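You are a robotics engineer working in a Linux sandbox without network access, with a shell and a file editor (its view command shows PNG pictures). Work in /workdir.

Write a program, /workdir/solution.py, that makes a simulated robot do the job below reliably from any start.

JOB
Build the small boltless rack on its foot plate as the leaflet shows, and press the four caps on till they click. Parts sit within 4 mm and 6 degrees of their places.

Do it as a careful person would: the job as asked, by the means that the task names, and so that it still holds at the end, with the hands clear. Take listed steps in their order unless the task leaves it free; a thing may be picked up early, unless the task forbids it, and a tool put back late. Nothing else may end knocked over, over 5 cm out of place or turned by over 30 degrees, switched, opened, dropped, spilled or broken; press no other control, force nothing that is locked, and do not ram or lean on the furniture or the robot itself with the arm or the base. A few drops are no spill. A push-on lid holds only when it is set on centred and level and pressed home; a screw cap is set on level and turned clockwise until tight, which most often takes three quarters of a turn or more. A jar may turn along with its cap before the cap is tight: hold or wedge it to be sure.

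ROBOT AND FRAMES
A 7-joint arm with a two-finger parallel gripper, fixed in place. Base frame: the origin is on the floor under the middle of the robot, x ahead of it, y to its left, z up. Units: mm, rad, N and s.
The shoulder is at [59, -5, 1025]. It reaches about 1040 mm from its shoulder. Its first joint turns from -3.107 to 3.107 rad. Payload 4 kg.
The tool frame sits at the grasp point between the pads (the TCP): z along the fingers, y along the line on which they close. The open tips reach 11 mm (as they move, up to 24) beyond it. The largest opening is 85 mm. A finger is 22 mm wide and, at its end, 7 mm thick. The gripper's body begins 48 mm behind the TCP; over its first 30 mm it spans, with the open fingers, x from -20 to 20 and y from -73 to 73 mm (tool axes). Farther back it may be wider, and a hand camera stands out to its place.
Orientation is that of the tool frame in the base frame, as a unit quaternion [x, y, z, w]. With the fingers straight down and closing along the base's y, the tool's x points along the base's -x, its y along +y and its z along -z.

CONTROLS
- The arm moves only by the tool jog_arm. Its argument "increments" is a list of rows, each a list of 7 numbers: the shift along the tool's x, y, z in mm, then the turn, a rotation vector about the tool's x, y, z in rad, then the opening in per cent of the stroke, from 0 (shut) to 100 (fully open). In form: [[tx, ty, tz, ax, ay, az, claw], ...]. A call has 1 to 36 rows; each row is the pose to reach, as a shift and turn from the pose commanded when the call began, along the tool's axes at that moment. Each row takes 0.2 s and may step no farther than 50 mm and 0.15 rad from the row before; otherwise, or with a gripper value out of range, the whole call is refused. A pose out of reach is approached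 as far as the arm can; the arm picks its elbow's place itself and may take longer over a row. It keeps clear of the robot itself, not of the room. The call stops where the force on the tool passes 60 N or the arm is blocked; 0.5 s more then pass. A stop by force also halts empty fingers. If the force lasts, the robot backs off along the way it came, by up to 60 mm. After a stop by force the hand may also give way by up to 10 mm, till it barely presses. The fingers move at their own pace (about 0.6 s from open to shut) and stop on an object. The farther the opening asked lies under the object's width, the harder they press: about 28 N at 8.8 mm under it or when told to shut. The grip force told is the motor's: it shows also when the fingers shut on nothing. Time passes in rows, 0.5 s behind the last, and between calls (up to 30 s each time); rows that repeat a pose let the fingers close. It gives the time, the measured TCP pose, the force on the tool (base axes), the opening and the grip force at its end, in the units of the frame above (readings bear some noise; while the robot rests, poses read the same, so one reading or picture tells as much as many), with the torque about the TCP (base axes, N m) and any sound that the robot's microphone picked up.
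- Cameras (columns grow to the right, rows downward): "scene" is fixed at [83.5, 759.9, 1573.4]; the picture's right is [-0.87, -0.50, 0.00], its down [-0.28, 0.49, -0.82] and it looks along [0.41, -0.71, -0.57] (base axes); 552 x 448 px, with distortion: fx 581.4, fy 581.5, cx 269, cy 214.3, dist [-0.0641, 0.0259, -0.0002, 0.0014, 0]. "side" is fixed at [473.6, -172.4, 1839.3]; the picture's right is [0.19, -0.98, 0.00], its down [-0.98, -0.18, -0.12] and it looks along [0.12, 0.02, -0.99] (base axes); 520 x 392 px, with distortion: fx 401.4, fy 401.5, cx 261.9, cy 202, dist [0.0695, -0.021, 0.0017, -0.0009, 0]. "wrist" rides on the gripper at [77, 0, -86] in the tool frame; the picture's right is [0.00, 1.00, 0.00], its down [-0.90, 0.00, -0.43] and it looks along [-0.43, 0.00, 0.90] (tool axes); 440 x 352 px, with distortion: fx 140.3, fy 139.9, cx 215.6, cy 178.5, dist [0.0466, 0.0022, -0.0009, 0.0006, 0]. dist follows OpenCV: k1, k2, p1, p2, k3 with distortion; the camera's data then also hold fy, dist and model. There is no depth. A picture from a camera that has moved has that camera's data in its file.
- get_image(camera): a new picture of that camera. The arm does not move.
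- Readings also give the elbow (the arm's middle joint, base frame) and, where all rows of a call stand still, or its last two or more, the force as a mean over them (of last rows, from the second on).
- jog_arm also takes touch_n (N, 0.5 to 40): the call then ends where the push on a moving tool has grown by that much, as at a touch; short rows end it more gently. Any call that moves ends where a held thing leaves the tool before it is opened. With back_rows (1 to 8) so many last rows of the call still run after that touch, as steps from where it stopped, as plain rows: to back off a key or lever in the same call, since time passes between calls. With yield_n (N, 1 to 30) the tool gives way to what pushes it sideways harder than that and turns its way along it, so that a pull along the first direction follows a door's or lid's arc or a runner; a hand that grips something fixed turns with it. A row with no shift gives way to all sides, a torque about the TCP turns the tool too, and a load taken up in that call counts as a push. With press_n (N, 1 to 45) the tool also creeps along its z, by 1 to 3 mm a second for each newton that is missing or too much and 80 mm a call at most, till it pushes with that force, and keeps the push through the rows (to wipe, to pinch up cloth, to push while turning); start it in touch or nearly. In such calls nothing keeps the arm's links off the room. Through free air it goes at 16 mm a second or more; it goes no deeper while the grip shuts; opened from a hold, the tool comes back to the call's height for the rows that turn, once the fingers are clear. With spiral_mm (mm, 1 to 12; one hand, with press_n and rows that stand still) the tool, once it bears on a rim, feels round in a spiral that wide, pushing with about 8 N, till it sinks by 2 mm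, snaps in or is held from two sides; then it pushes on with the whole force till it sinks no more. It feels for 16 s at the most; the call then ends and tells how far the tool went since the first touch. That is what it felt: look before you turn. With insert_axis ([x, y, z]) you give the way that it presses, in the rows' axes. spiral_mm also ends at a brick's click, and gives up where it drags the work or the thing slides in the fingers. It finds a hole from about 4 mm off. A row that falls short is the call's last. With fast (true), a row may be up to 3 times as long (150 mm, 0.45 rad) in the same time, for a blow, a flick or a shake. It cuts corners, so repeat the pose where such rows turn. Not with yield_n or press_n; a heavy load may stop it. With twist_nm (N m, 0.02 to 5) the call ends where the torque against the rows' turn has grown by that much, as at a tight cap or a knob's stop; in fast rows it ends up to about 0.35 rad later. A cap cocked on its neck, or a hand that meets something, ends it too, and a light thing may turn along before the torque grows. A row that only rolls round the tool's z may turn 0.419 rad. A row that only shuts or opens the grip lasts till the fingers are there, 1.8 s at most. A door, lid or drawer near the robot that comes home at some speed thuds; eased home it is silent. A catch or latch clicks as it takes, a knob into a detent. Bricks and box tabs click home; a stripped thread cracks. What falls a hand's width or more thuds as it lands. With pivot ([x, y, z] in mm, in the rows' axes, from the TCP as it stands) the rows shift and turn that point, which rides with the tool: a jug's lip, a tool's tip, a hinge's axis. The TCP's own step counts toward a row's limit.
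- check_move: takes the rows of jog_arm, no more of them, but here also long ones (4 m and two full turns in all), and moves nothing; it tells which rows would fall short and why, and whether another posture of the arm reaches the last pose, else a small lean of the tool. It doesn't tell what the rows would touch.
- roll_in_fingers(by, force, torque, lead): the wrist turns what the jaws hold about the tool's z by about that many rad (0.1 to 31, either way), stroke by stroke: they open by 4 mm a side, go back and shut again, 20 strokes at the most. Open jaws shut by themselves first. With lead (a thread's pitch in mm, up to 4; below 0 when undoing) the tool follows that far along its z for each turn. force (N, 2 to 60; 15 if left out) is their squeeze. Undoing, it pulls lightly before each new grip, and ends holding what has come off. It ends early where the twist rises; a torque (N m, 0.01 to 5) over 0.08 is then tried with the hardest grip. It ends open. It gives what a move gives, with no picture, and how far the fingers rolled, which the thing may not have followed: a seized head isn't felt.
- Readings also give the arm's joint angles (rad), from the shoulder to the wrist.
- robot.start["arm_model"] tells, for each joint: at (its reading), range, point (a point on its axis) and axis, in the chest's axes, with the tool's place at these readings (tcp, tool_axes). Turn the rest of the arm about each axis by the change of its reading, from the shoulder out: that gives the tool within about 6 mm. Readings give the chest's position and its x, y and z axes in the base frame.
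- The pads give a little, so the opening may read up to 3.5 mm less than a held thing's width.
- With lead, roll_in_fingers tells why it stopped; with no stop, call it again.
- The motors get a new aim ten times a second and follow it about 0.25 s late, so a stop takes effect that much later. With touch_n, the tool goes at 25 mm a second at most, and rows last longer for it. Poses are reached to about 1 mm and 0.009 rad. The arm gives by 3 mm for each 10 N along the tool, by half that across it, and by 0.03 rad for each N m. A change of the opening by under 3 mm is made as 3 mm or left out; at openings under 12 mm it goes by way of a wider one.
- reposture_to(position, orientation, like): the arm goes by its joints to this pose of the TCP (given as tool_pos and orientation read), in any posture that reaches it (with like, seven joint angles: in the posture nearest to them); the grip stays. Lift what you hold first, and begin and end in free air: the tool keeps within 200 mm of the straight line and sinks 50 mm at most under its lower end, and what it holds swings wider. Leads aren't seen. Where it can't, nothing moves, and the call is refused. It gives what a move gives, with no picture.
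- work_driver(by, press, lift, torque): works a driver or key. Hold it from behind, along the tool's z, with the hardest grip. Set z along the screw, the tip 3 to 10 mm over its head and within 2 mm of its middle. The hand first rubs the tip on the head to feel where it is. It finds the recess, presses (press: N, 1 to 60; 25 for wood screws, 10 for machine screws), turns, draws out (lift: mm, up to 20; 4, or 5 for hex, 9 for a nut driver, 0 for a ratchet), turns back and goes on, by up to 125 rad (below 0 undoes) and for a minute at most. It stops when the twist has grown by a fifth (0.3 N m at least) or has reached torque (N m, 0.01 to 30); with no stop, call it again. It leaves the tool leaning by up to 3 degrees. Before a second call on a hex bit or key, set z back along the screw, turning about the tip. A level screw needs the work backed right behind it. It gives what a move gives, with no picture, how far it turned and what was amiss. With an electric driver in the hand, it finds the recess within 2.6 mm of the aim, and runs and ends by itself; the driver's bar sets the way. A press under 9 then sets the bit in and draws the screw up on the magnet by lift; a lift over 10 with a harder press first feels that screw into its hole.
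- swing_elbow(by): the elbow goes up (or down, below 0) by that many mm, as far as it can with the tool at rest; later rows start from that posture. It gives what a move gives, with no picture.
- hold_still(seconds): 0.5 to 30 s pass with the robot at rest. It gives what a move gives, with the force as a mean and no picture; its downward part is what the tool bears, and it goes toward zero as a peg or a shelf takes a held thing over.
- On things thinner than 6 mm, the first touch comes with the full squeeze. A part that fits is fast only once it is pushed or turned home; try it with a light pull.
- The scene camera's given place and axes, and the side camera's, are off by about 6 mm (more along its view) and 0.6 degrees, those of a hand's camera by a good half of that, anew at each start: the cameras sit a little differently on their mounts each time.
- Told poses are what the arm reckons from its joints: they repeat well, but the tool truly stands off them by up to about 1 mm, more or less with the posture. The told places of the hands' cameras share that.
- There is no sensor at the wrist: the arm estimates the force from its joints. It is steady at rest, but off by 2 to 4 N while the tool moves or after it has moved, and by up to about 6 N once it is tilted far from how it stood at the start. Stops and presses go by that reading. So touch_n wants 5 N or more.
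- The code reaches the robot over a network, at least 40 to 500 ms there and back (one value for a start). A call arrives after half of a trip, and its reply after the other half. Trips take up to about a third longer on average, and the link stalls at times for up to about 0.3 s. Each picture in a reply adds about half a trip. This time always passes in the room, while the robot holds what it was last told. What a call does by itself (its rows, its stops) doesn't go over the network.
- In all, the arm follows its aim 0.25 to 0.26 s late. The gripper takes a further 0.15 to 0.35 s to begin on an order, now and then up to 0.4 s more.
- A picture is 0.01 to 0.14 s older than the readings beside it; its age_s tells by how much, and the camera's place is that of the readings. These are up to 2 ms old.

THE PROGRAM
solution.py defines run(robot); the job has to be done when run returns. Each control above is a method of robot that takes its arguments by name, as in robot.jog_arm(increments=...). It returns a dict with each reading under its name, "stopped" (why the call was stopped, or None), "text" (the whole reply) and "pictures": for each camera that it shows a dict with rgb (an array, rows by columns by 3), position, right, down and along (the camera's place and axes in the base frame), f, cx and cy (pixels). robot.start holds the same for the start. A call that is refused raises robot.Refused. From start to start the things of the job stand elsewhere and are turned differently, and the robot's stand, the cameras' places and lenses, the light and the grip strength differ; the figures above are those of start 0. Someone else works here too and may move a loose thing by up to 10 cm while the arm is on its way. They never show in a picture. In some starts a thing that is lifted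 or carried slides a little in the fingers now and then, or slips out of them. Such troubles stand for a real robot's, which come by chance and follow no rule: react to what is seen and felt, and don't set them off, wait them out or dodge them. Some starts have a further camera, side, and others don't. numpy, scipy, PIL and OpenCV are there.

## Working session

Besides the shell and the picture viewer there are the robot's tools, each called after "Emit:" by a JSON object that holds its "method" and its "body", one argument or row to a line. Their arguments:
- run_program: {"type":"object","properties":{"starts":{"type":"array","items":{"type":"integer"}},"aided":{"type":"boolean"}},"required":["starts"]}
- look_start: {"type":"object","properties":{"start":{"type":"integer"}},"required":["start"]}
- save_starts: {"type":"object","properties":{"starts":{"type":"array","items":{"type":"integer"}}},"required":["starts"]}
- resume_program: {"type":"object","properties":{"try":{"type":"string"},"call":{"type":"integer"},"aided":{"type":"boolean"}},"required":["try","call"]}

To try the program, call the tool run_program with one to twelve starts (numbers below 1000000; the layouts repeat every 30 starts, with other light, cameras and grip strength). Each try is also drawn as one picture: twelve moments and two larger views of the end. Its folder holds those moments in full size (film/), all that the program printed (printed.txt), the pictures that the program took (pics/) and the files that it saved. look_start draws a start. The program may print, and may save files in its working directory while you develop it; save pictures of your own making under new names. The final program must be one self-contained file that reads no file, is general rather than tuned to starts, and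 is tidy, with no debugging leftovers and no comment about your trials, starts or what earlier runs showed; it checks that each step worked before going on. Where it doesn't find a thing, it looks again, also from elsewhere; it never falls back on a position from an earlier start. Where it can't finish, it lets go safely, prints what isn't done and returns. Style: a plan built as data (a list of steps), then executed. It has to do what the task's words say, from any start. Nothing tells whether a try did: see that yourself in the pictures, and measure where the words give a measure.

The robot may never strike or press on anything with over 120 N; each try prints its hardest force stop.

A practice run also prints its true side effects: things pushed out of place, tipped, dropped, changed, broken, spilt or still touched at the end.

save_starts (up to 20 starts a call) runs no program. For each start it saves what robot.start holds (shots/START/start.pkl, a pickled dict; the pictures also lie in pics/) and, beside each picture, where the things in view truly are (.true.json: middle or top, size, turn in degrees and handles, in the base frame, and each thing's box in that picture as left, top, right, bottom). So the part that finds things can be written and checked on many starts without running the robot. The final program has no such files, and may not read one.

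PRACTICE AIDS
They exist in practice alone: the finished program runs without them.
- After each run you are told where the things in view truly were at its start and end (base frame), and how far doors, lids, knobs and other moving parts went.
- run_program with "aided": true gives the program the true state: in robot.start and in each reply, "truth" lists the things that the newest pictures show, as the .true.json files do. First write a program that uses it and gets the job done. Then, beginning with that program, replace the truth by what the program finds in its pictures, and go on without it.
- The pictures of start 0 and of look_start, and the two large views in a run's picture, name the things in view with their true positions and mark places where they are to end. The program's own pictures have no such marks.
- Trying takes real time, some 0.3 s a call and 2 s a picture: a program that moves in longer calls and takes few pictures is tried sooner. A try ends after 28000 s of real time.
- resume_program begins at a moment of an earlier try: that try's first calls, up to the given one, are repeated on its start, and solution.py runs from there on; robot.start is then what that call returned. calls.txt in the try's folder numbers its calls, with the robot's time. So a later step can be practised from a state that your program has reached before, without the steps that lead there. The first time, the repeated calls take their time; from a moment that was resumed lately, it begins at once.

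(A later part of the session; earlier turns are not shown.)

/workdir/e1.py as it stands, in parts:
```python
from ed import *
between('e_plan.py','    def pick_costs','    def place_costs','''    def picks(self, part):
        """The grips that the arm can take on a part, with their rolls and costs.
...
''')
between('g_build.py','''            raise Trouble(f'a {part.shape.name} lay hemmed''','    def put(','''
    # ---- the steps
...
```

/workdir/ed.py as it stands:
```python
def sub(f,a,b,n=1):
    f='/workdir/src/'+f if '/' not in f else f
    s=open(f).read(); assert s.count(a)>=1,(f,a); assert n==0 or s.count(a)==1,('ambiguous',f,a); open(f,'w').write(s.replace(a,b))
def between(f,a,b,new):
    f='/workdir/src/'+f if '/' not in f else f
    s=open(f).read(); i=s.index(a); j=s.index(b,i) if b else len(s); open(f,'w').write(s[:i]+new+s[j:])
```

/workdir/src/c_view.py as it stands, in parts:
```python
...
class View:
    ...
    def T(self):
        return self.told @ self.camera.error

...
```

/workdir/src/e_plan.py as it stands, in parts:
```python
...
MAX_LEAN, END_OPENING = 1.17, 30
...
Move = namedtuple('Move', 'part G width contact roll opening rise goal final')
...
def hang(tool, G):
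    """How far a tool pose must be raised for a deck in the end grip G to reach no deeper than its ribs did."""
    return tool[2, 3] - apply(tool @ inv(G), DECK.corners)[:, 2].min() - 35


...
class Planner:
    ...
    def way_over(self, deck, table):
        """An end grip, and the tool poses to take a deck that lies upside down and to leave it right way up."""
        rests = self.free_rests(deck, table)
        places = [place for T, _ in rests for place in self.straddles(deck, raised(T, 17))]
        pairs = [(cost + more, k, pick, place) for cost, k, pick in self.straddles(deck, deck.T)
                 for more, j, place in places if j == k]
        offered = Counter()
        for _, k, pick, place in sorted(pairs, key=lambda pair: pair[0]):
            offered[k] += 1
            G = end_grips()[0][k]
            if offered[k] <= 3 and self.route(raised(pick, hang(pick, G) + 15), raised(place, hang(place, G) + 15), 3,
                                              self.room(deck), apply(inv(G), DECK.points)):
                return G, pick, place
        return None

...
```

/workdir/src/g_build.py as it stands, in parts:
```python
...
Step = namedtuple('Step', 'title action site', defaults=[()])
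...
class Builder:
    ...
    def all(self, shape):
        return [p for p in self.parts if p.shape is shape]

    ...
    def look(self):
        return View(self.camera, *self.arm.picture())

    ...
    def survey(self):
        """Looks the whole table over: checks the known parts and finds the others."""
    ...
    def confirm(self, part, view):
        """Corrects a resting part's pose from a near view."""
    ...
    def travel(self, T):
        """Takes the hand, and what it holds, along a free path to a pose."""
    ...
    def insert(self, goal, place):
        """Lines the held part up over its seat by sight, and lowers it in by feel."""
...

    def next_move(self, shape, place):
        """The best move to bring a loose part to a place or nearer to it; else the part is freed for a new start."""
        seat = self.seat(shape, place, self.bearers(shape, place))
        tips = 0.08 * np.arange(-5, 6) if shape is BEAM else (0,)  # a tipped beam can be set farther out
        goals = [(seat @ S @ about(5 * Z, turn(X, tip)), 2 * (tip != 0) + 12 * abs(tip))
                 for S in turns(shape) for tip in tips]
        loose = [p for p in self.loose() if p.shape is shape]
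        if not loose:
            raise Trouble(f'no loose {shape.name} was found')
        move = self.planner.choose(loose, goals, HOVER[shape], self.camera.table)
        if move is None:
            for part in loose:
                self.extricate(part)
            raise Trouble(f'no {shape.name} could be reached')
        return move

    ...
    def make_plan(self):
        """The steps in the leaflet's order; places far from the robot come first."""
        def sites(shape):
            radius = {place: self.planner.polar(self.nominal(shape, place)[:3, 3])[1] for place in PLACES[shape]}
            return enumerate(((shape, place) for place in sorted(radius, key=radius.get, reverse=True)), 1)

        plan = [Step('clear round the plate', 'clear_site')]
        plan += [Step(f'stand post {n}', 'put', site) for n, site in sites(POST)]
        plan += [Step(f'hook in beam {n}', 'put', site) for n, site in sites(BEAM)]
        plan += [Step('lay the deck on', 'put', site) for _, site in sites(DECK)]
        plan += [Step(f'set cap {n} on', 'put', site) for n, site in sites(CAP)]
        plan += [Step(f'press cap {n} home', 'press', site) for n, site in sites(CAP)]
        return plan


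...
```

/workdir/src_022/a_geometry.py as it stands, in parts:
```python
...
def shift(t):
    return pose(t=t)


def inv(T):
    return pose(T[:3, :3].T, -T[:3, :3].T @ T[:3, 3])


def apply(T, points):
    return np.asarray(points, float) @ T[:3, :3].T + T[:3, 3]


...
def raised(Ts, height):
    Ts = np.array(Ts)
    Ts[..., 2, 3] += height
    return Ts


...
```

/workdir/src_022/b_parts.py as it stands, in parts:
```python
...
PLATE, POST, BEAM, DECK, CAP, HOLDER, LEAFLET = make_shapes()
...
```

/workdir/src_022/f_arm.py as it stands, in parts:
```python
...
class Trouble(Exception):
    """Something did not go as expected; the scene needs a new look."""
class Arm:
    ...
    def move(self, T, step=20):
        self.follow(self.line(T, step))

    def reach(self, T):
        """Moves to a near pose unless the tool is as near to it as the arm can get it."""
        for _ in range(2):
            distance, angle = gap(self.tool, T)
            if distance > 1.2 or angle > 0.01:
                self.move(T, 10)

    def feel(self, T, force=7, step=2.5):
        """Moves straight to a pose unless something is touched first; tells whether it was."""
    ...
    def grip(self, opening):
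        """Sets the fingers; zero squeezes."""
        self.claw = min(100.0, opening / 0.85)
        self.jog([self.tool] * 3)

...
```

```bash
cd /workdir && cat src/f_arm.py && cat debug_tail.py && cat dropper.py && cat t16.py && cat chk.py && cat ed.py && cat sv.sh lg.sh
```

```text
# ---------------------------------------------------------------- the arm


class Trouble(Exception):
    """Something did not go as expected; the scene needs a new look."""


class Arm:
    """The robot's controls, in terms of tool poses in the base frame."""

    def __init__(self, robot):
        self.robot, self.claw, self.clicked = robot, 100.0, False
        self.note(robot.start)
        joints = np.array(robot.start['arm_model']['point']) + robot.start['chest position']
        self.shoulder = np.r_[joints[0, :2], joints[1, 2]]

    def note(self, reply):
        self.tool = pose(Rotation.from_quat(reply['orientation']).as_matrix(), reply['tool_pos'])
        self.opening, self.joints = reply['width'], np.array(reply['joint angles'])
        self.clicked |= any(line.startswith('heard') and ('snap' in line or 'click' in line)
                            for line in reply['text'].splitlines())

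    def jog(self, Ts, **options):
        """One call through the poses. Returns the reply, whose 'stopped' tells of a touch."""
        steps = inv(self.tool) @ np.array(Ts)
        rows = np.c_[steps[:, :3, 3], rotvec(steps[:, :3, :3]), np.full(len(steps), self.claw)]
        try:
            reply = self.robot.jog_arm(increments=rows.tolist(), **options)
        except self.robot.Refused as refusal:
            raise Trouble(f'a move was refused: {refusal}') from None
        self.note(reply)
        if 'left the tool' in (reply['stopped'] or ''):
            raise Trouble('the part fell out of the fingers')
        if 'out of reach' in reply['text']:
            raise Trouble('a pose was out of reach')
        if reply['stopped'] and not options:
            raise Trouble(f'the arm was stopped: {reply["stopped"]}')
        return reply

    def follow(self, Ts):
        """Goes through poses in free air, in as many calls as it takes, each of which ends at rest."""
        while len(Ts):
            turned = np.linalg.norm(rotvec((inv(self.tool) @ Ts)[:, :3, :3]), axis=1)
            count = min(33, max(1, np.argmax(np.r_[turned, 9] > 2.6)))
            self.jog(np.r_[Ts[:count], [Ts[:count][-1]] * 3])
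            Ts = Ts[count:]

    def line(self, T, step):
        """Poses on the straight way from the tool to T."""
        distance, angle = gap(self.tool, T)
        count = max(1, math.ceil(max(distance / step, angle / min(0.1, step / 100))))
        twist = rotvec(self.tool[:3, :3].T @ T[:3, :3])
        return np.array([pose(self.tool[:3, :3] @ turn(twist, s), (1 - s) * self.tool[:3, 3] + s * T[:3, 3])
                         for s in np.arange(1, count + 1) / count])

    def move(self, T, step=20):
        self.follow(self.line(T, step))

    def reach(self, T):
        """Moves to a near pose unless the tool is as near to it as the arm can get it."""
        for _ in range(2):
            distance, angle = gap(self.tool, T)
            if distance > 1.2 or angle > 0.01:
                self.move(T, 10)

    def feel(self, T, force=7, step=2.5):
        """Moves straight to a pose unless something is touched first; tells whether it was."""
        while True:
            path = self.line(T, step)
            if self.jog(path[:36], touch_n=force)['stopped']:
                return True
            if len(path) <= 36:
                return False

    def bear_down(self, force):
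        """Presses straight down with a force for two seconds."""
        self.jog([self.tool] * 10, press_n=force, insert_axis=(-self.tool[2, :3]).tolist())

    def grip(self, opening):
        """Sets the fingers; zero squeezes."""
        self.claw = min(100.0, opening / 0.85)
        self.jog([self.tool] * 3)

    def reposture(self, T, joints):
        """Goes to a pose by the joints, into the posture nearest to the given one."""
        try:
            self.note(self.robot.reposture_to(position=T[:3, 3].tolist(), like=joints.tolist(),
                                              orientation=Rotation.from_matrix(T[:3, :3]).as_quat().tolist()))
        except self.robot.Refused:
            return False
        return True

    def picture(self):
        return self.robot.get_image(camera='wrist')['pictures']['wrist'], self.tool, self.opening




# ================================================================ development logging
import pickle, time, traceback
_LOG=open('log.txt','w'); _SHOTS=[]; _ST={'t':0,'truth':None,'b':None,'n':0}
np.set_printoptions(precision=2,suppress=True,linewidth=200)
def _log(*a): print('%6.1f'%_ST['t'],*a,file=_LOG,flush=True)
def _snap(b): return [(p.shape.name,p.T.copy(),p is b.held) for p in b.parts]
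def _d(A,B):
    return '%s %s'%(np.round(B[:3,3]-A[:3,3],1).tolist(),np.round(np.degrees(rotvec(B[:3,:3]@A[:3,:3].T)),1).tolist())
class _Robot:
    def __init__(s,r): s.r=r; s.start=r.start; s.Refused=r.Refused
    def __getattr__(s,k):
        def f(**a):
            _ST['n']+=1
            try: r=getattr(s.r,k)(**a)
            except s.Refused as e: _log('REFUSED',k,str(e)[:200]); raise
            _ST['t']=r.get('time',_ST['t'])
            if k=='get_image': _ST['truth']=r.get('truth')
            else:
                extra=[l for l in r['text'].split('\n') if not l.startswith(('time','tool_pos','orientation','wrist_','width','grip_force','joint','elbow','chest','truth'))]
                o={x:y for x,y in a.items() if x not in('increments','position','orientation','like')}
                _log('   .%d'%_ST['n'],k[:3],len(a.get('increments',[])),o or '',r['tool_pos'],'F',r['wrist_force'],'w',r['width'],'q3 %.1f'%r['joint angles'][2],' | '.join(extra)[:260])
            return r
        return f
def _wrap(cls,name,after=None,before=None):
    old=getattr(cls,name)
    def f(self,*a,**k):
        c=before(self,*a,**k) if before else None
        r=old(self,*a,**k)
        if after: after(self,r,c,*a,**k)
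        return r
    setattr(cls,name,f)
def _pic(arm,r,c):
    b=_ST['b']; _SHOTS.append(1)
    pickle.dump(dict(shot=r,parts=_snap(b),error=b.camera and b.camera.error,tint=b.camera and b.camera.tint,in_hand=b.in_hand,contact=b.grasp and b.grasp.contact,truth=_ST['truth'],t=_ST['t'],call=_ST['n']),open('s%03d.pkl'%(len(_SHOTS)-1),'wb'))
    _log('  PIC',len(_SHOTS)-1)
_wrap(Arm,'picture',_pic)
_wrap(Builder,'__init__',lambda b,r,c,robot:_ST.update(b=b))
def _sv(b,r,c,*a,**k):
    _log('SURVEY cpu %.0f'%(time.process_time()-c),'cam',b.camera.error[:3,3],np.degrees(rotvec(b.camera.error[:3,:3])),' '.join('%s%s'%(p.shape.name[:4],np.round(p.centre).astype(int).tolist())+('t%d'%np.degrees(np.arccos(min(1,p.T[2,2]))) if p.T[2,2]<.999 and p.shape is not LEAFLET else '') for p in b.parts).replace(', ',','))
    pickle.dump(dict(parts=_snap(b),error=b.camera.error,table=b.camera.table),open('survey%03d.pkl'%len(_SHOTS),'wb'))
_wrap(Builder,'survey',_sv,lambda b,*a,**k:time.process_time())
_wrap(Builder,'put',None,lambda b,s,p:b.at(s,p) or _log('PUT',s.name,p))
_wrap(Builder,'press',None,lambda b,s,p:p in b.pressed or _log('PRESS',p))
def _lean(T): return np.degrees(np.arccos(np.clip(-T[2,2],-1,1)))
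_wrap(Builder,'take',None,lambda b,m:_log(' TAKE',np.round(m.part.centre),'contact',m.contact,'close',np.abs(m.G[:3,1]).argmax(),'lean %.0f/%.0f'%(_lean(m.part.T@m.G),_lean(m.goal@m.G)),'roll %.2f'%gap(m.roll,np.eye(4))[1],'open',m.opening,'final' if m.final else 'stopover %s'%np.round(m.goal[:3,3])))
_NM={'post':'rack post','beam':'rack beam','deck':'rack deck','cap':'post cap','foot plate':'rack foot plate'}
def _tr(shape,T):
    c=apply(T,shape.middle); L=[x for x in _ST['truth'] or [] if x['name']==_NM.get(shape.name)]
    if not L: return '-'
    x=min(L,key=lambda x:np.linalg.norm(c-x['centre'])); per=90 if shape is CAP else 180
    return 'T%s t%d/%.0f y%.0f'%(np.round(x['centre']-c,1).tolist(),x['tilt'],np.degrees(np.arccos(np.clip(T[2,2],-1,1))),(x['yaw']-np.degrees(math.atan2(T[1,0],T[0,0]))+per/2)%per-per/2)
_wrap(Builder,'confirm',lambda b,r,c,p,v:_log('  confirm',p.shape.name,_d(c,p.T),np.array(agreement(p,[v],b.parts)),_tr(p.shape,p.T)),lambda b,p,v:p.T)
_wrap(Builder,'see_held',lambda b,r,c,v:_log('  held',b.held.shape.name,'pre',_tr(b.held.shape,c),'fit',_d(c,b.held.T),np.array(agreement(b.held,[v],b.parts)),'post',_tr(b.held.shape,b.held.T)),lambda b,v:v.tool@b.in_hand)
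_wrap(Builder,'see_rack',lambda b,r,c,vs,ps:_log('  rack',' ; '.join(p.shape.name[:4]+' %s'%np.round(p.T[:2,3]-T[:2,3],1).tolist()+' q%.2f/%d'%agreement(p,vs,b.parts)[:3:2] for p,T in c)),lambda b,vs,ps:[(p,p.T) for p in dict.fromkeys(b.all(PLATE)+list(ps))])
_wrap(Builder,'inspect',lambda b,r,c,p,pl:_log('  INSPECT',p.shape.name,'mis %.1f'%misplacement(p,b.nominal(p.shape,pl)),_tr(p.shape,p.T)))
_wrap(Builder,'recover',None,lambda b:_log('RECOVER',b.held and b.held.shape.name,b.arm.opening))
_feel=Arm.feel
def _f(arm,T,*a,**k):
    r=_feel(arm,T,*a,**k); _log('  feel',r,'left',_d(T,arm.tool)); return r
Arm.feel=_f
_oi=Trouble.__init__
Trouble.__init__=lambda s,*a:(_log('TROUBLE',*a),Exception.__init__(s,*a))[1]
_run=run
def run(robot):
    try: _run(_Robot(robot))
    except BaseException: _log(traceback.format_exc()); print(traceback.format_exc()[-600:])
    _log('END')
    if _ST['b']: pickle.dump(_snap(_ST['b']),open('end.pkl','wb'))
_orient=orient
def orient(part,views,scenery):
    T=part.T; _orient(part,views,scenery)
    if part.shape is CAP and (_ST['b'].surveys or part.T[2,2]<.9): _log('  orient cap',np.round(part.centre),'up %.1f'%part.T[2,2],'flipped' if gap(T,part.T)[1]>1 else '','%.1f/%.1f'%(blackness(part,views,scenery),blackness(Part(CAP,overturned(CAP,part.T)),views,scenery)))


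# ---- practice only: lets parts fall while they are carried, to exercise the recovery
_DR={'n':0,'rng':None}
_follow=Arm.follow
def _fo(arm,Ts):
    b=_ST['b']
    if _DR['rng'] is None: _DR['rng']=np.random.default_rng(int(abs(arm.tool[:3,3]).sum()*1000))
    rng=_DR['rng']
    if b and b.held and len(Ts)>14 and _DR['n']<6 and rng.random()<{CAP:.45,BEAM:.4,POST:.2,DECK:.3}[b.held.shape] and _DR.get(b.held.shape,0)<(3 if b.held.shape is CAP else 1):
        k=rng.integers(6,len(Ts)); _DR['n']+=1; _DR[b.held.shape]=_DR.get(b.held.shape,0)+1
        if k>6: _follow(arm,Ts[:k-4])
        _log('DROP',b.held.shape.name,np.round(apply(Ts[k]@b.in_hand,b.held.shape.middle)))
        part=Ts[max(k-4,0):k+1] if k>6 else Ts[:k+1]
        steps=inv(arm.tool)@part; rows=np.c_[steps[:,:3,3],rotvec(steps[:,:3,:3]),np.zeros(len(steps))]; rows[-3:,6]=(b.grasp.width+16)/.85
        arm.note(arm.robot.jog_arm(increments=rows.tolist())); arm.grip(b.grasp.width+16); arm.grip(0)
        raise Trouble('the part fell out of the fingers')
    _follow(arm,Ts)
Arm.follow=_fo
_recover=Builder.recover
def _rc(b):
    _recover(b)
Builder.recover=_rc
_Counter=Counter
import sys; SEED=int(sys.argv[1]); NN=int(sys.argv[2]); sys.argv=['','plain',str(SEED),'0']
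exec(open('tsim.py').read().split('\nif __name__')[0])
def rep(b,d,tag):
    t=time.time(); n=len(list(b.planner.straddles(d,d.T))); w=b.planner.way_over(d,b.camera.table)
    print(tag,np.round(d.centre),'r%.0f'%b.planner.polar(d.centre)[1],'sep%.0f'%separation(d,b.plate),'picks',n,w and 'OK lean %.0f/%.0f hang %.0f'%(np.degrees(np.arccos(-w[1][2,2])),np.degrees(np.arccos(-w[2][2,2])),hang(w[2],w[0])),'%.0fs'%(time.time()-t),flush=True)
if SEED==0:
  for n in (35,59):
    b=last_survey('022',n); d=b.all(DECK)[0]; d.T=overturned(DECK,d.T); rep(b,d,n)
for it in range(NN):
    k=first[rng.choice(sorted(first))]; b=build(k); steps=puts(b)
    for s in steps[:6]: next(p for p in b.all(s.shape) if p not in b.fitted()).T=b.nominal(s.shape,s.place)
    d=b.all(DECK)[0]; a,c=d.centre,b.plate.centre; room=b.planner.room(d)
    for _ in range(500):
        xy=a+(c-a)*rng.uniform(.4,1)+rng.normal(0,90,3); T=pose(turn(Z,rng.uniform(0,7))@turn(X,np.pi),(*xy[:2],TABLE+36)); P=apply(T,DECK.points)
        if room.distance(P).min()>1 and ontable(b,P): break
    else: continue
    d.T=T; rep(b,d,k[9:])
# chk.py RUN : troubles, largest forces and cpu of the logged tries of a run
import sys,glob,re
for d in sorted(glob.glob(f'runs/{sys.argv[1]}_start*')):
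    try: L=open(d+'/log.txt').read()
    except OSError: continue
    F=[sum(float(x)**2 for x in m.split(','))**.5 for m in re.findall(r' F \[([^\]]*)\]',L)]
    print(d[5:],'maxF %.0f'%max(F),'takes',L.count(' TAKE'),'stopovers',L.count('stopover'),'touch',L.count('feel True'),'mis',max(re.findall(r'mis ([\d.]+)',L),key=float),[t[:40] for t in re.findall(r'TROUBLE (.*)',L)])
def sub(f,a,b,n=1):
    f='/workdir/src/'+f if '/' not in f else f
    s=open(f).read(); assert s.count(a)>=1,(f,a); assert n==0 or s.count(a)==1,('ambiguous',f,a); open(f,'w').write(s.replace(a,b))
def between(f,a,b,new):
    f='/workdir/src/'+f if '/' not in f else f
    s=open(f).read(); i=s.index(a); j=s.index(b,i) if b else len(s); open(f,'w').write(s[:i]+new+s[j:])
#!/bin/bash
# sv.sh run start from to : short story
awk -v a=${3:-0} -v b=${4:-99999} '$1>=a && $1<=b' /workdir/runs/$1_start$2/log.txt | grep -E "SURVEY|TROUBLE|DROP|orient|TAKE|Error" | sed -e 's/SURVEY cpu.*leaf[^ ]* post[^ ]*/SV/' -e 's/contact \[[^]]*\] //' -e 's/roll 0.00 //' -e 's/open [0-9.]* //' -e 's/\. /,/g' -e 's/  */ /g' | cut -c1-${5:-290}
#!/bin/bash
# lg.sh run start : log without jogs and pictures
grep -v "^ *[0-9.]* *\.[0-9]* jog" /workdir/runs/$1_start$2/log.txt | grep -v PIC | cut -c1-${3:-200}
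```

```bash
cd /workdir && cat src/b_parts.py && cat src/d_find.py
```

```text
# ---------------------------------------------------------------- the parts

TABLE = 740.0
GREEN, WHITE, GREY, DARK, BLUE, WOOD, SPOT, ANY = range(8)  # a spot is dark even against what is round it
SOCKET_X, SOCKET_Y, SOCKET_FLOOR, SOCKET_TOP = 120.0, 60.0, 12.0, 42.0
POST_LENGTH, POCKET_TOP, CAP_DEPTH, SHEET_LEVEL = 160.0, 114.0, 12.5, 9.5


def box(x, y, z):
    """A box from three ranges; a single number r stands for -r to r."""
    return np.array([r if np.ndim(r) else (-r, r) for r in (x, y, z)], float).T


def mirrored(b, axis):
    other = b[::-1].copy()
    other[:, axis] *= -1
    return [b, np.sort(other, axis=0)]


def sleeve(x, y, inner, outer, z):
    """The four walls of an upright square tube."""
    walls = mirrored(box((inner, outer), outer, z), 0) + mirrored(box(inner, (inner, outer), z), 1)
    return [wall + (x, y, 0) for wall in walls]


def skin(boxes, step):
    """Points on the faces of boxes, their edges included."""
    points = []
    for low, high in boxes:
        grid = np.stack(np.meshgrid(*[spaced(a, b, step) for a, b in zip(low, high)]), -1).reshape(-1, 3)
        points.append(grid[(np.isclose(grid, low) | np.isclose(grid, high)).any(1)])
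    return np.concatenate(points)


class Shape:
    """A rigid thing made of coloured boxes, with sample points on its edges and faces."""

    def __init__(self, name, coloured, solid, step, marks=np.zeros((0, 13))):
        self.name, self.colour, self.marks = name, coloured[0][0], marks
        self.boxes = np.array([b for colour, boxes in coloured for b in boxes])
        self.solid = np.array(solid)
        self.low, self.high = self.solid[:, 0].min(0), self.solid[:, 1].max(0)
        self.middle = (self.low + self.high) / 2
        self.corners = skin(self.solid, 1e3)
        self.points = skin(self.solid, 8)
        colours = [colour for colour, boxes in coloured for b in boxes]
        body = Boxes([(np.eye(4), self.boxes)])
        edges, faces = [], []
        for b, colour in zip(self.boxes, colours):
            pitch = step * (3 if (b[1] - b[0]).max() > 250 else 1)
            for i, j, k in ((0, 1, 2), (1, 2, 0), (2, 0, 1)):
                ei, ej, ek = np.eye(3)[[i, j, k]]
                for sj, sk in itertools.product((0, 1), repeat=2):
                    edges += [np.r_[s * ei + b[sj, j] * ej + b[sk, k] * ek, ei,
                                    (2 * sj - 1) * ej, (2 * sk - 1) * ek, colour] for s in centred(*b[:, i], pitch)]
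                for sk in (0, 1):
                    faces += [np.r_[s * ei + r * ej + b[sk, k] * ek, (2 * sk - 1) * ek, colour]
                              for s in centred(*b[:, i], 2 * pitch) for r in centred(*b[:, j], 2 * pitch)]
        edges, faces = np.array(edges), np.array(faces)
        p, n1, n2 = edges[:, :3], edges[:, 6:9], edges[:, 9:12]
        convex = np.all([body.distance(p + 0.2 * d) > 0 for d in (n1 + n2, n1 - n2, n2 - n1)], 0)
        self.edges = edges[convex]
        self.faces = faces[body.distance(faces[:, :3] + 0.2 * faces[:, 3:6]) > 0]


def post_marks():
    """Edge samples of the dark slots on two faces of a post, each a knife's edge that shows from the front."""
    rows = []
    for side, x, z in itertools.product((-1, 1), (-3.7, 3.7), 17.4 + 22.5 * np.arange(6)):
        middle, normal = np.array([x, 10.15 * side, z]), side * Y
        for out, along, half, stops in ((X, Z, 1.6, (-2.5, 2.5)), (Z, X, 5.0, (-0.4, 0.4))):
            rows += [np.r_[middle + sign * half * out + s * along, along, normal, 0.01 * sign * out - normal, DARK]
                     for sign in (-1, 1) for s in stops]
    return np.array(rows)


def make_shapes():
    sockets = [(i * SOCKET_X, j * SOCKET_Y) for i in (-1, 1) for j in (-1, 1)]
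    slab, rise = box(145, 85, (0, SOCKET_FLOOR)), (SOCKET_FLOOR, SOCKET_TOP)
    walls = [wall for x, y in sockets for wall in sleeve(x, y, 11.1, 14.5, rise)]
    plate = Shape('foot plate', [(GREY, [slab]), (WHITE, walls)],
                  [slab] + [box(14.5, 14.5, rise) + (x, y, 0) for x, y in sockets], 4)

    shaft, pocket = box(10, 10, (0, POST_LENGTH)), (POCKET_TOP - 14, POCKET_TOP)
    loop = [box((16, 18), 10, pocket)] + mirrored(box((10, 16), (8, 10), pocket), 1)
    post = Shape('post', [(WHITE, [shaft] + [b for wall in loop for b in mirrored(wall, 0)])],
                 [shaft, box(18, 10, pocket)], 3, post_marks())

    bar = [box(101, 6, (0, 24))] + mirrored(box((101, 109), 6, (14.4, 24)), 0) + \
        mirrored(box((105.8, 109), 6, (2, 14.4)), 0)
    beam = Shape('beam', [(BLUE, bar)], [box(109, 6, (0, 24))], 3)

    sheet = [box(108.5, 70.5, (8, 11))] + mirrored(box(95, (66.5, 69.5), (0, 8)), 1)
    ribs = [box(1.5, 50, (11, 36)) + (x, 0, 0) for x in (-85.3, 0, 85.3)]
    deck = Shape('deck', [(WHITE, sheet + ribs)], sheet + ribs, 5)

    cap = Shape('cap', [(DARK, sleeve(0, 0, 11, 13.5, (0, CAP_DEPTH)) + [box(13.5, 13.5, (CAP_DEPTH, 17))])],
                [box(13.5, 13.5, (0, 17))], 2.5)

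    stand = [box(65, 60, (0, 16))]
    stand += [box(17.6, 17.6, (16, 40)) + (i * 40, j * 35, 0) for i in (-1, 1) for j in (-1, 1)]
    holder = Shape('post holder', [(WOOD, stand)], stand, 5)
    leaflet = Shape('leaflet', [(WHITE, [box(210, (0, 1), (0, 300))])], [box(212, (-3, 150), (-4, 302))], 5)
    return plate, post, beam, deck, cap, holder, leaflet


PLATE, POST, BEAM, DECK, CAP, HOLDER, LEAFLET = make_shapes()
LEAFLET_LEAN = 0.524
WANTED = {PLATE: 1, LEAFLET: 1, HOLDER: 1, DECK: 1, BEAM: 2, POST: 4, CAP: 4}


class Part:
    """A thing of the job and what is known of where it is."""

    def __init__(self, shape, T):
        self.shape, self.T = shape, T

    @property
    def centre(self):
        return apply(self.T, self.shape.middle)


# ---------------------------------------------------------------- the hand


def tip_reach(opening):
    """How far the finger tips stand beyond the tool point."""
    return math.sqrt(57.5 ** 2 - (opening / 2 - 5.7) ** 2) - 33


def finger_boxes(opening):
    w, tip = opening / 2, tip_reach(opening)
    finger = [box(11, (w, w + 7.5), (tip - 38, tip)),
              box(8, (w + 5, w + 15), (tip - 45, tip - 19)),
              box(14, (w + 5, w + 32), (tip - 66, tip - 38))]
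    return [b for piece in finger for b in mirrored(piece, 1)]


def body_boxes(opening):
    return [box(20, max(62, opening / 2 + 31), (-100, -46)), box(42, 44, (-170, -66)),
            box((-60, -36), 21, (-128, -78))]


CAMERA_BOXES = [box((62, 104), 15, (-135, -80)), box((40, 96), 48, (-170, -135))]


# ---------------------------------------------------------------- finding things

LAYERS = TABLE + np.arange(4, 200, CELL)


def at_height(xy, z):
    return np.concatenate([xy, np.full(xy.shape[:-1] + (1,), z)], -1)


def evidence(points, views, blockers=Boxes([])):
    """For each point and colour, the share of the views of it that show this colour; and their number."""
    flat = points.reshape(-1, 3)
    total = np.zeros((len(flat), ANY + 1), np.float32)
    for view in views:
        uv, seen = view.project(flat)
        seen[seen] = ~blockers.hide(view.eye, flat[seen])
        total[seen] += sample(view.clear, uv[seen])
    total = total.reshape(points.shape[:-1] + (ANY + 1,))
    return total / np.maximum(total[..., ANY:], 1), total[..., ANY]


def table_top(views):
    """Mask of the table on the floor plan."""
    green = ndimage.binary_opening(evidence(at_height(FLOOR_PLAN, TABLE), views)[0][..., GREEN] > 0.6, iterations=3)
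    labels = ndimage.label(green)[0]
    sizes = np.bincount(labels.ravel())
    mask = np.zeros(green.shape, np.uint8)
    cells = np.argwhere(green & (sizes[labels] > 0.1 * sizes[1:].max(initial=0)))
    if len(cells):
        cv2.fillConvexPoly(mask, cv2.convexHull(cells[:, ::-1].astype(np.int32)), 1)
    return mask > 0


def quality(part, views, scenery):
    """One figure for how well the views bear a part's pose out; about 0.8 where it is right."""
    seen = agreement(part, views, scenery)
    return seen.outline * ramp(seen.colour, 0.2, 0.6) * ramp(seen.judged, 5, 25)


def best_fit(shape, guesses, prior, views, scenery):
    """Fits each guessed pose, and returns the part that fits best with its quality."""
    fitted = []
    for T in guesses:
        part = Part(shape, T)
        near = sorted((v for v in views if sample(v.clear, v.project(part.centre[None])[0])[0, ANY] > 0.5
                       and v.project(part.centre)[1]), key=lambda v: np.linalg.norm(v.eye - part.centre))[:8]
        fit({part: prior}, near, scenery, (3, 2, 1.5, 1))
        fitted.append((quality(part, near, scenery), len(fitted), part, near))
    finalists = []
    for _, _, part, near in sorted(fitted, reverse=True)[:3]:
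        fit({part: prior}, near, scenery, (1.5, 1, 0.7))
        finalists.append((quality(part, views, scenery), len(finalists), part))
    score, _, part = max(finalists)
    return part, score


def plausible(part, others):
    """Whether a part would rest on something, and be neither inside another one nor a print on the leaflet."""
    solids = Boxes([(p.T, p.shape.solid) for p in others])
    leaflets = Boxes([(p.T, p.shape.solid) for p in others if p.shape is LEAFLET])
    points = apply(part.T, part.shape.points)
    lowest = points[:, 2].min()
    rests = lowest > TABLE - 8 and (lowest < TABLE + 22 or solids.distance(points).min() < 4)
    foreign = Boxes([(p.T, p.shape.solid) for p in others if {p.shape, part.shape} != {CAP, POST}])
    buried = np.mean(foreign.distance(part.centre + 0.6 * (points - part.centre)) < 0)
    return rests and buried < 0.35 and leaflets.distance(part.centre) > 9


def rectangles(patch, half, count=3):
    """The best places (x, y, yaw) for a rectangle in a map of a colour."""
    span = np.arange(-(n := math.ceil((np.hypot(*half) + 20) / CELL)), n + 1) * CELL
    dx, dy = np.meshgrid(span, span, indexing='ij')
    best, yaws = np.full(patch.shape, -1.0), np.zeros(patch.shape)
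    for yaw in np.arange(0, np.pi, np.pi / 60):
        c, s = math.cos(yaw), math.sin(yaw)
        beyond = np.maximum(np.abs(c * dx + s * dy) - half[0], np.abs(c * dy - s * dx) - half[1])
        inside, rim, ring = beyond < 0, (beyond < 0) & (beyond > -16), (beyond >= 0) & (beyond < 16)
        kernel = 0.5 * inside / inside.sum() + 0.5 * rim / rim.sum() - 0.8 * ring / ring.sum()
        score = cv2.filter2D(patch, -1, kernel.astype(np.float32), borderType=cv2.BORDER_CONSTANT)
        yaws[score > best] = yaw
        best = np.maximum(best, score)
    peaks = np.argwhere((best == ndimage.maximum_filter(best, 15)) & (best > 0.2))
    peaks = sorted(map(tuple, peaks), key=lambda cell: -best[cell])[:count]
    return [(*FLOOR_PLAN[cell], yaws[cell]) for cell in peaks]


def find_flat(shape, views, known):
    """Looks for the plate, the deck, the holder or the leaflet."""
    solids, table = Boxes([(p.T, p.shape.solid) for p in known]), views[0].camera.table
    half = (210, 20) if shape is LEAFLET else shape.high[:2]
    for lift in (0, 25, 130, 165) if shape is DECK else (0,):
        points = at_height(FLOOR_PLAN[table], TABLE + lift + (2 if shape is LEAFLET else 12))
        patch = np.zeros(table.shape, np.float32)
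        patch[table] = evidence(points, views, solids)[0][:, shape.colour]
        guesses = []
        for x, y, yaw in rectangles(patch, half):
            if shape is LEAFLET:
                yaw += np.pi * (y * math.cos(yaw) < x * math.sin(yaw))
                foot = pose(turn(Z, yaw), (x, y, TABLE)) @ pose(turn(X, -LEAFLET_LEAN), (0, -20, 5))
                guesses += [foot @ shift((slide, 0, 0)) for slide in (-15, 0, 15)]
            else:
                turns = (0, np.pi / 2) if shape is HOLDER else (0,)
                guesses += [pose(turn(Z, yaw + more), (x, y, TABLE + lift)) for more in turns]
        if guesses:
            part, score = best_fit(shape, guesses, FREE if lift else RESTING, views, known)
            if shape is DECK:
                tilted, better = best_fit(shape, lookalikes(part), FREE, views, known)
                part, score = (tilted, better) if better > score + 0.08 else (part, score)
            if score > 0.3 and (shape is LEAFLET or plausible(part, known)):
                return part
    return None


def carve(views, region):
    """Indices of the cells over a region of the floor plan through which the table is not seen."""
    columns = np.argwhere(region)
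    cells = []
    for k, z in enumerate(LAYERS):
        left, green = np.arange(len(columns)), np.zeros(len(columns))
        points = at_height(FLOOR_PLAN[region], z)
        for view in views:
            uv, seen = view.project(points[left])
            green[left[seen]] += sample(view.clear, uv[seen])[:, GREEN]
            left = left[green[left] < 1.5]
        cells.append(np.c_[columns[left], np.full(len(left), k)])
    return np.concatenate(cells)


def slender_cells(colour, cells, region, views, known):
    """Centres and weights of the cells that belong to something small of a colour, not yet known."""
    points = np.c_[FLOOR_PLAN[cells[:, 0], cells[:, 1]], LAYERS[cells[:, 2]]]
    share = evidence(points, views)[0][:, colour]
    maybe = share > 0.25
    for part in known:
        margin = 12 if part.shape is LEAFLET else 3
        maybe[maybe] = Boxes([(part.T, part.shape.solid)]).distance(points[maybe], 15) > margin
    cells, points = cells[maybe], points[maybe]
    share, count = evidence(points, views, Boxes([(p.T, p.shape.solid) for p in known]))
    volume = np.zeros(FLOOR_PLAN.shape[:2] + LAYERS.shape, np.float32)
    volume[tuple(cells.T)] = ramp(share[:, colour], 0.4, 0.9) * (count > 1.5)
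    around = np.maximum(volume, ~region[..., None])
    contrast = ndimage.uniform_filter(volume, 3) - 1.5 * ndimage.uniform_filter(around, 15, mode='constant')
    weight = contrast[tuple(cells.T)]
    return points[weight > 0.25], weight[weight > 0.25]


def strongest_rod(points, weight, length, rng):
    """Middle, axis and members of the rod of that length which holds most of the weighted points."""
    seeds = points[rng.choice(len(points), (2, 6000), p=weight / weight.sum())]
    spans = np.linalg.norm(seeds[1] - seeds[0], axis=1)
    pairs = seeds[:, (spans > 0.25 * length) & (spans < length)][:, :500]
    middles = np.r_[pairs.mean(0), at_height(seeds[0, :100, :2], TABLE + length / 2)]
    axes = np.r_[unit(pairs[1] - pairs[0]), np.tile(Z, (100, 1))]

    def members(middle, axis, radius):
        along = (points - middle) @ axis
        return (np.abs(along) < length / 2 + 6) & (((points - middle) ** 2).sum(1) - along ** 2 < radius ** 2)

    middle, axis = max(zip(middles, axes), key=lambda rod: weight[members(*rod, 10)].sum())
    for _ in range(4):
        inside = members(middle, axis, 15)
        if inside.sum() < 5:
            break
        mean = np.average(points[inside], 0, weight[inside])
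        axis = np.linalg.eigh(np.cov(points[inside].T, aweights=weight[inside]))[1][:, 2]
        middle = mean + axis * np.percentile((points[inside] - mean) @ axis, (2, 98)).mean()
    return middle, axis, members(middle, axis, 18)


def rod_guesses(shape, middle, axis):
    """Poses of a post or beam round a rod, and the prior to fit them with."""
    if shape is POST and abs(axis[2]) > 0.96:
        return [pose(turn(Z, yaw), (*middle[:2], TABLE + base))
                for yaw in np.arange(6) * np.pi / 6 for base in (0, 15)], UPRIGHT
    guesses = []
    for direction in (axis, -axis) if shape is POST else (axis,):
        side = unit(np.cross(Z, direction) + 1e-6)
        up = np.cross(direction, side)
        for roll in (0, 0.8, np.pi / 2, 2.4) if shape is POST else np.arange(4) * np.pi / 2:
            frame = np.c_[side, up, direction] if shape is POST else np.c_[direction, side, up]
            T = pose(turn(direction, roll) @ frame, middle) @ shift(-shape.middle)
            sunk = TABLE - apply(T, shape.corners)[:, 2].min()
            guesses += [shift(Z * rise) @ T for rise in ((sunk, 0) if -12 < sunk < -4 else (max(sunk, 0),))]
    return guesses, FREE


def cap_guesses(middle):
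    """Poses of a cap round a point, upright or on its side, and the prior to fit them with."""
    lies = [np.eye(3), turn(X, np.pi / 2)]
    guesses = []
    for lie, yaws in zip(lies, (3, 6)):
        for yaw in np.arange(yaws) * np.pi / 6:
            T = pose(turn(Z, yaw) @ lie, middle) @ shift(-CAP.middle)
            guesses.append(shift(Z * max(TABLE - apply(T, CAP.corners)[:, 2].min(), -3)) @ T)
    return guesses, stiffness(np.eye(4), 10, (0.1, 0.1, 1))


def overturned(shape, T):
    """The pose upside down that looks most like T."""
    return T @ about(SHEET_LEVEL * Z if shape is DECK else shape.middle, turn(X, np.pi))


def lookalikes(part):
    """The part's pose, and others that it may have been mistaken for from afar."""
    if part.shape is POST:  # its slots repeat along it
        return [T @ shift(11.25 * k * Z) for T in (part.T, overturned(POST, part.T)) for k in range(-2, 3)]
    if part.shape is BEAM:
        return [part.T] + rod_guesses(BEAM, part.centre, part.T[:3, 0])[0]
    return [part.T] + (cap_guesses(part.centre)[0] if part.shape is CAP else [overturned(DECK, part.T)])


def blackness(cap, views, scenery):
    """How strongly the views show a cap's open end as black as only its hollow is."""
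    mouth, out = apply(cap.T, skin([box(8, 8, (0, 0))], 4)), -cap.T[:3, 2]
    blockers, total = Boxes([(p.T, p.shape.boxes) for p in scenery]), 0.0
    for view in views:
        ray = view.eye - mouth.mean(0)
        pixels = 27 * view.focal[0] * (ray @ out) / (ray @ ray)
        if pixels > 4 and view.sees(mouth, blockers).all():
            light = np.percentile(sample(view.features, view.project(mouth)[0])[:, 0], 15)
            total += min(pixels, 10) * np.clip(math.log((0.12 + 0.12 * max(out[2], 0)) / light), -0.7, 0.7)
    return total


def orient(part, views, scenery):
    """Turns the pose of a cap or beam over if the views show its hollow or its hooks on the other side."""
    def support(T):
        if part.shape is CAP:
            return blackness(Part(CAP, T), views, scenery) + T[2, 2]
        seen = agreement(Part(BEAM, T), views, scenery)
        return (seen.outline - 0.5) * seen.judged + 3 * T[2, 2]

    if part.shape in (CAP, BEAM):
        part.T = max(part.T, overturned(part.shape, part.T), key=support)


def stands_on_table(part):
    return part.T[2, 2] > 0.9999 and abs(part.T[2, 3] - TABLE) < 2


def settle(part, views, scenery):
    """Sets a part level, and down on the table if that is near, unless the views speak against it."""
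    R = part.T[:3, :3]
    k = np.abs(R[2]).argmax()
    level = about(part.centre, aligning(R[:, k] * np.sign(R[2, k]), Z)) @ part.T
    hover = apply(level, part.shape.corners)[:, 2].min() - TABLE
    if abs(R[2, k]) < 0.97 or hover < -4.5 and part.shape is POST and k != 2:
        return
    T, prior = (shift(-hover * Z) @ level, RESTING) if hover < 7 else (level, UPRIGHT)
    trial, score = best_fit(part.shape, [T], prior, views, scenery)
    if score > quality(part, views, scenery) - 0.04:
        part.T = trial.T


def find_small(shape, count, points, weight, views, known, least):
    """Looks among weighted points for so many posts, beams or caps, however they lie."""
    rng, found = np.random.default_rng(len(points)), []
    for _ in range(count + (14 if shape is CAP else 5)):
        if len(found) == count or len(points) < 10:
            break
        if shape is CAP:
            near = np.linalg.norm(points - points[weight.argmax()], axis=1) < 18
            middle = np.average(points[near], 0, weight[near])
            used, (guesses, prior) = np.linalg.norm(points - middle, axis=1) < 24, cap_guesses(middle)
        else:
            middle, axis, used = strongest_rod(points, weight, (shape.high - shape.low).max(), rng)
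            guesses, prior = rod_guesses(shape, middle, axis)
        part, score = best_fit(shape, guesses, prior, views, known + found)
        if score > least and plausible(part, known + found):
            settle(part, views, known + found)
            orient(part, views, known + found)
            found.append(part)
            used |= Boxes([(part.T, shape.solid)]).distance(points) < 8
        points, weight = points[~used], weight[~used]
    return found


def missing(parts):
    return Counter(WANTED) - Counter(p.shape for p in parts)


def find_missing(parts, views, region, least):
    """Adds to the list of parts whatever of the job is not in it and shows in a region of the floor plan."""
    cells = None
    for shape in missing(parts):
        if shape in (POST, BEAM, CAP):
            cells = carve(views, region) if cells is None else cells
            for colour in (DARK, SPOT) if shape is CAP else (shape.colour,):
                if count := missing(parts)[shape]:
                    points, weight = slender_cells(colour, cells, region, views, parts)
                    parts += find_small(shape, count, points, weight, views, parts, least)
        elif part := find_flat(shape, views, parts):
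            parts.append(part)
```

```bash
cd /workdir && cat > /tmp/e.py <<'EOF'
import sys; sys.path.insert(0,'/workdir')
from ed import *
sub('g_build.py','''    def next_move(self, shape, place):
''','''    def right_deck(self):
        """Turns the deck over by one end, should it have fallen on its ribs."""
        arm, deck = self.arm, next((p for p in self.all(DECK) if p.T[2, 2] < -0.5), None)
        if deck is None:
            return
        way = self.planner.way_over(deck, self.camera.table)
        if way is None:
            raise Trouble('the deck lies upside down where it cannot be turned')
        (G, pick, place), planned, back = way, deck.T, shift(-45 * Z)
        self.doubtful = deck
        arm.grip(END_OPENING)
        self.travel(pick @ back)
        self.confirm(deck, self.look())
        pick = deck.T @ inv(planned) @ pick
        arm.reach(pick @ back)
        if arm.feel(pick, 10, 5):
            arm.move(pick @ back)
            raise Trouble('the hand met something on its way to the end of the deck')
        arm.grip(0)
        arm.move(raised(pick, hang(pick, G) + 15), 8)
        self.held, self.in_hand, self.width = deck, inv(G), 3
        self.travel(raised(place, hang(place, G) + 15))
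        arm.move(raised(place, hang(place, G)), 5)
        self.held = None
        arm.grip(END_OPENING)
        arm.move(place, 6)
        arm.move(place @ back, 6)
        deck.T = place @ inv(G)
        self.survey()

    def next_move(self, shape, place):
''')
sub('g_build.py','''        plan += [Step('lay the deck on', 'put', site) for _, site in sites(DECK)]
''','''        plan += [Step('have the deck right way up', 'right_deck')]
        plan += [Step('lay the deck on', 'put', site) for _, site in sites(DECK)]
''')
EOF
python /tmp/e.py; grep -n "grasp" src/g_build.py; grep -n "DROP deck" runs/022_start35/log.txt runs/022_start59/log.txt; grep -A6 "DROP deck" runs/022_start35/log.txt runs/022_start59/log.txt | cut -c1-220; cat src/a_geometry.py | sed -n 1,60p
```

```text
51:        self.held = self.in_hand = self.grasp = self.doubtful = None
240:        pivot, across = apply(before, self.grasp.contact), unit(np.cross(closing, Z))
330:        """Whether the fingers stand as far apart as the part of the last grasp is wide."""
331:        width = self.grasp.width
351:        self.grasp = move
367:        arm.grip(max(13, self.grasp.width + 7))
432:            for T in itertools.islice(self.planner.refuges(part, self.in_hand, self.grasp.width, self.camera.table), 8):
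runs/022_start35/log.txt:355: 876.5 DROP deck [ 516. -172.  968.]
runs/022_start59/log.txt:49: 155.3 DROP deck [640. 172. 952.]
runs/022_start35/log.txt: 876.5 DROP deck [ 516. -172.  968.]
runs/022_start35/log.txt- 878.4    .269 jog 5  [513.1, -171.8, 988.0] F [0.6, 1.0, 0.6] w 18.8 q3 0.5 
runs/022_start35/log.txt- 879.8    .270 jog 3  [513.2, -171.9, 988.1] F [0.5, 0.9, 0.7] w 18.8 q3 0.5 mean force: [0.56, 0.96, 0.66]
runs/022_start35/log.txt- 881.6    .271 jog 3  [513.2, -171.9, 988.0] F [0.5, 1.0, 0.7] w 0.0 q3 0.5 mean force: [0.54, 0.97, 0.66]
runs/022_start35/log.txt- 881.6 TROUBLE the part fell out of the fingers
runs/022_start35/log.txt- 881.6 RECOVER deck 0.0
runs/022_start35/log.txt- 884.2    .272 jog 9  [513.7, -172.0, 1048.1] F [1.1, -0.1, 0.4] w 0.0 q3 0.5 mean force: [1.03, -0.06, 0.42]
--
runs/022_start59/log.txt: 155.3 DROP deck [640. 172. 952.]
runs/022_start59/log.txt- 157.2    .44 jog 5  [567.7, 219.8, 976.7] F [1.5, -0.7, -2.1] w 18.8 q3 0.1 
runs/022_start59/log.txt- 158.7    .45 jog 3  [567.9, 219.4, 976.6] F [1.4, -0.8, -2.0] w 18.8 q3 0.1 mean force: [1.44, -0.76, -2.07]
runs/022_start59/log.txt- 161.2    .46 jog 3  [567.3, 220.4, 975.9] F [1.9, -1.2, -2.6] w 0.0 q3 0.1 mean force: [1.44, -0.81, -2.11]
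runs/022_start59/log.txt- 161.2 TROUBLE the part fell out of the fingers
runs/022_start59/log.txt- 161.2 RECOVER deck 0.0
runs/022_start59/log.txt- 164.0    .47 jog 10  [567.7, 219.9, 1036.1] F [-0.5, 1.0, -1.2] w 0.0 q3 0.1 mean force: [-0.5, 0.95, -1.03]
"""Builds the small boltless rack: four posts, two beams, the deck and four caps.

Every part is a union of boxes. The parts are found by fitting those boxes to the
pictures of the hand camera, grips and paths are chosen against the same boxes, and
each step of the plan (see Builder.make_plan and run) is checked in new pictures.
Poses are 4 x 4 matrices in the base frame. Units: mm, rad, N.
"""
import contextlib
import functools
import itertools
import math
from collections import Counter, namedtuple

import cv2
import numpy as np
from scipy import ndimage
from scipy.spatial import KDTree
from scipy.spatial.transform import Rotation

# ---------------------------------------------------------------- geometry

X, Y, Z = np.eye(3)


def turn(axis, angle=1.0):
    """Rotation matrix of the rotation vector axis * angle."""
    return cv2.Rodrigues(np.asarray(axis, float) * angle)[0]


def rotvec(R):
    return Rotation.from_matrix(R).as_rotvec()


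def pose(R=np.eye(3), t=(0, 0, 0)):
    T = np.eye(4)
    T[:3, :3], T[:3, 3] = R, t
    return T


def shift(t):
    return pose(t=t)


def inv(T):
    return pose(T[:3, :3].T, -T[:3, :3].T @ T[:3, 3])


def apply(T, points):
    return np.asarray(points, float) @ T[:3, :3].T + T[:3, 3]


def each(Ts, points):
    """The points in each of a stack of frames."""
    return np.einsum('nij,pj->npi', Ts[:, :3, :3], points) + Ts[:, None, :3, 3]


def raised(Ts, height):
    Ts = np.array(Ts)
    Ts[..., 2, 3] += height
    return Ts
```

```bash
cd /workdir && cat > /tmp/e.py <<'EOF'
import sys; sys.path.insert(0,'/workdir')
from ed import *
sub('e_plan.py','''        """An end grip, and the tool poses to take a deck that lies upside down and to leave it right way up."""''',
'''        """A move that takes a deck which lies upside down by one end and leaves it right way up, or None."""''')
sub('e_plan.py','''                return G, pick, place
''','''                return Move(deck, G, 3, apply(G, 15 * Z), inv(deck.T) @ pick @ inv(G), END_OPENING, 45,
                            place @ inv(G), False)
''')
between('g_build.py','    def right_deck(self):','    def next_move(','''    def right_deck(self):
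        """Turns the deck over by one end, should it have fallen on its ribs."""
        arm, deck = self.arm, next((p for p in self.all(DECK) if p.T[2, 2] < -0.5), None)
        if deck is None:
            return
        self.doubtful, move = deck, self.planner.way_over(deck, self.camera.table)
        if move is None:
            raise Trouble('the deck lies upside down where it cannot be turned')
        back = shift(-move.rise * Z)
        arm.grip(move.opening)
        self.travel(deck.T @ move.roll @ move.G @ back)
        self.confirm(deck, self.look())
        pick, place = deck.T @ move.roll @ move.G, move.goal @ move.G
        arm.reach(pick @ back)
        if arm.feel(pick, 10, 5):
            arm.move(pick @ back)
            raise Trouble('the hand met something on its way to the end of the deck')
        arm.grip(0)
        self.held, self.in_hand, self.grasp = deck, inv(move.G), move
        arm.move(raised(pick, hang(pick, move.G) + 15), 8)
        self.travel(raised(place, hang(place, move.G) + 15))
        arm.move(raised(place, hang(place, move.G)), 5)
        self.held, deck.T = None, move.goal
        arm.grip(move.opening)
        arm.move(place, 6)
        arm.move(place @ back, 6)
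        self.survey()

''')
EOF
python /tmp/e.py; ./build.sh; tail -5 runs/022_start59/calls.txt | cut -c1-200; sed -n 44,50p runs/022_start59/calls.txt | cut -c1-200; ls runs | tail -3
```

```text
built
526 1547.3 s get_image
527 1550.5 s jog_arm
528 1555.9 s jog_arm
529 1556.1 s get_image
530 1558.8 s jog_arm
44 157.2 s jog_arm
45 158.7 s jog_arm
46 161.2 s jog_arm
47 164.0 s jog_arm
48 166.1 s jog_arm
49 171.5 s jog_arm
50 171.8 s get_image
022_start49
022_start53
022_start59
```

Emit:
{"method": "resume_program", "body": {
  "try": "022_start59",
  "call": 47,
  "aided": true
}}

```text
start 59: the program ran to its end; ended at 1267 s after 379 calls; force stops 0; side effects: none; picture: runs/023_start59/film.png
truly, at the start (base frame, mm): rack foot plate middle [601.0, -267.0, 761.0], turned 89.0 degrees; rack post middle [723.0, -185.0, 820.0], turned 113.0 degrees; rack post middle [529.0, 63.0, 820.0], turned 96.0 degrees; rack post middle [680.0, 163.0, 820.0], turned 140.0 degrees; rack post middle [509.0, 137.0, 820.0], turned 147.0 degrees; rack beam middle [492.0, -543.0, 752.0], turned -110.0 degrees; rack beam middle [363.0, -585.0, 752.0], turned 78.0 degrees; rack deck middle [685.0, -642.0, 758.0], turned -43.0 degrees; post cap middle [464.0, -82.0, 748.0], turned 33.0 degrees; post cap middle [417.0, 129.0, 748.0], turned 26.0 degrees; post cap middle [390.0, -28.0, 748.0], turned -65.0 degrees; post cap middle [412.0, -100.0, 748.0], turned 70.0 degrees; post holder middle [623.0, 30.0, 760.0], turned -90.0 degrees; rack leaflet middle [885.0, -171.0, 873.0], turned -84.0 degrees
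truly, at the end (base frame, mm): rack foot plate middle [601.0, -267.0, 761.0], turned 89.0 degrees; rack post middle [659.0, -387.0, 832.0], turned 89.0 degrees; rack post middle [662.0, -148.0, 832.0], turned 89.0 degrees; rack post middle [543.0, -146.0, 832.0], turned 90.0 degrees; rack post middle [539.0, -385.0, 832.0], turned 89.0 degrees; rack beam middle [541.0, -266.0, 863.0], turned -91.0 degrees; rack beam middle [661.0, -267.0, 863.0], turned 89.0 degrees; rack deck middle [601.0, -267.0, 885.0], turned 89.0 degrees; post cap middle [662.0, -148.0, 908.0], turned -91.0 degrees; post cap middle [660.0, -387.0, 908.0], turned 89.0 degrees; post cap middle [539.0, -385.0, 908.0], turned 0.0 degrees; post cap middle [543.0, -146.0, 908.0], turned 0.0 degrees; post holder middle [604.0, 28.0, 760.0], turned -86.0 degrees
The rack is built and its four caps have clicked home.
```

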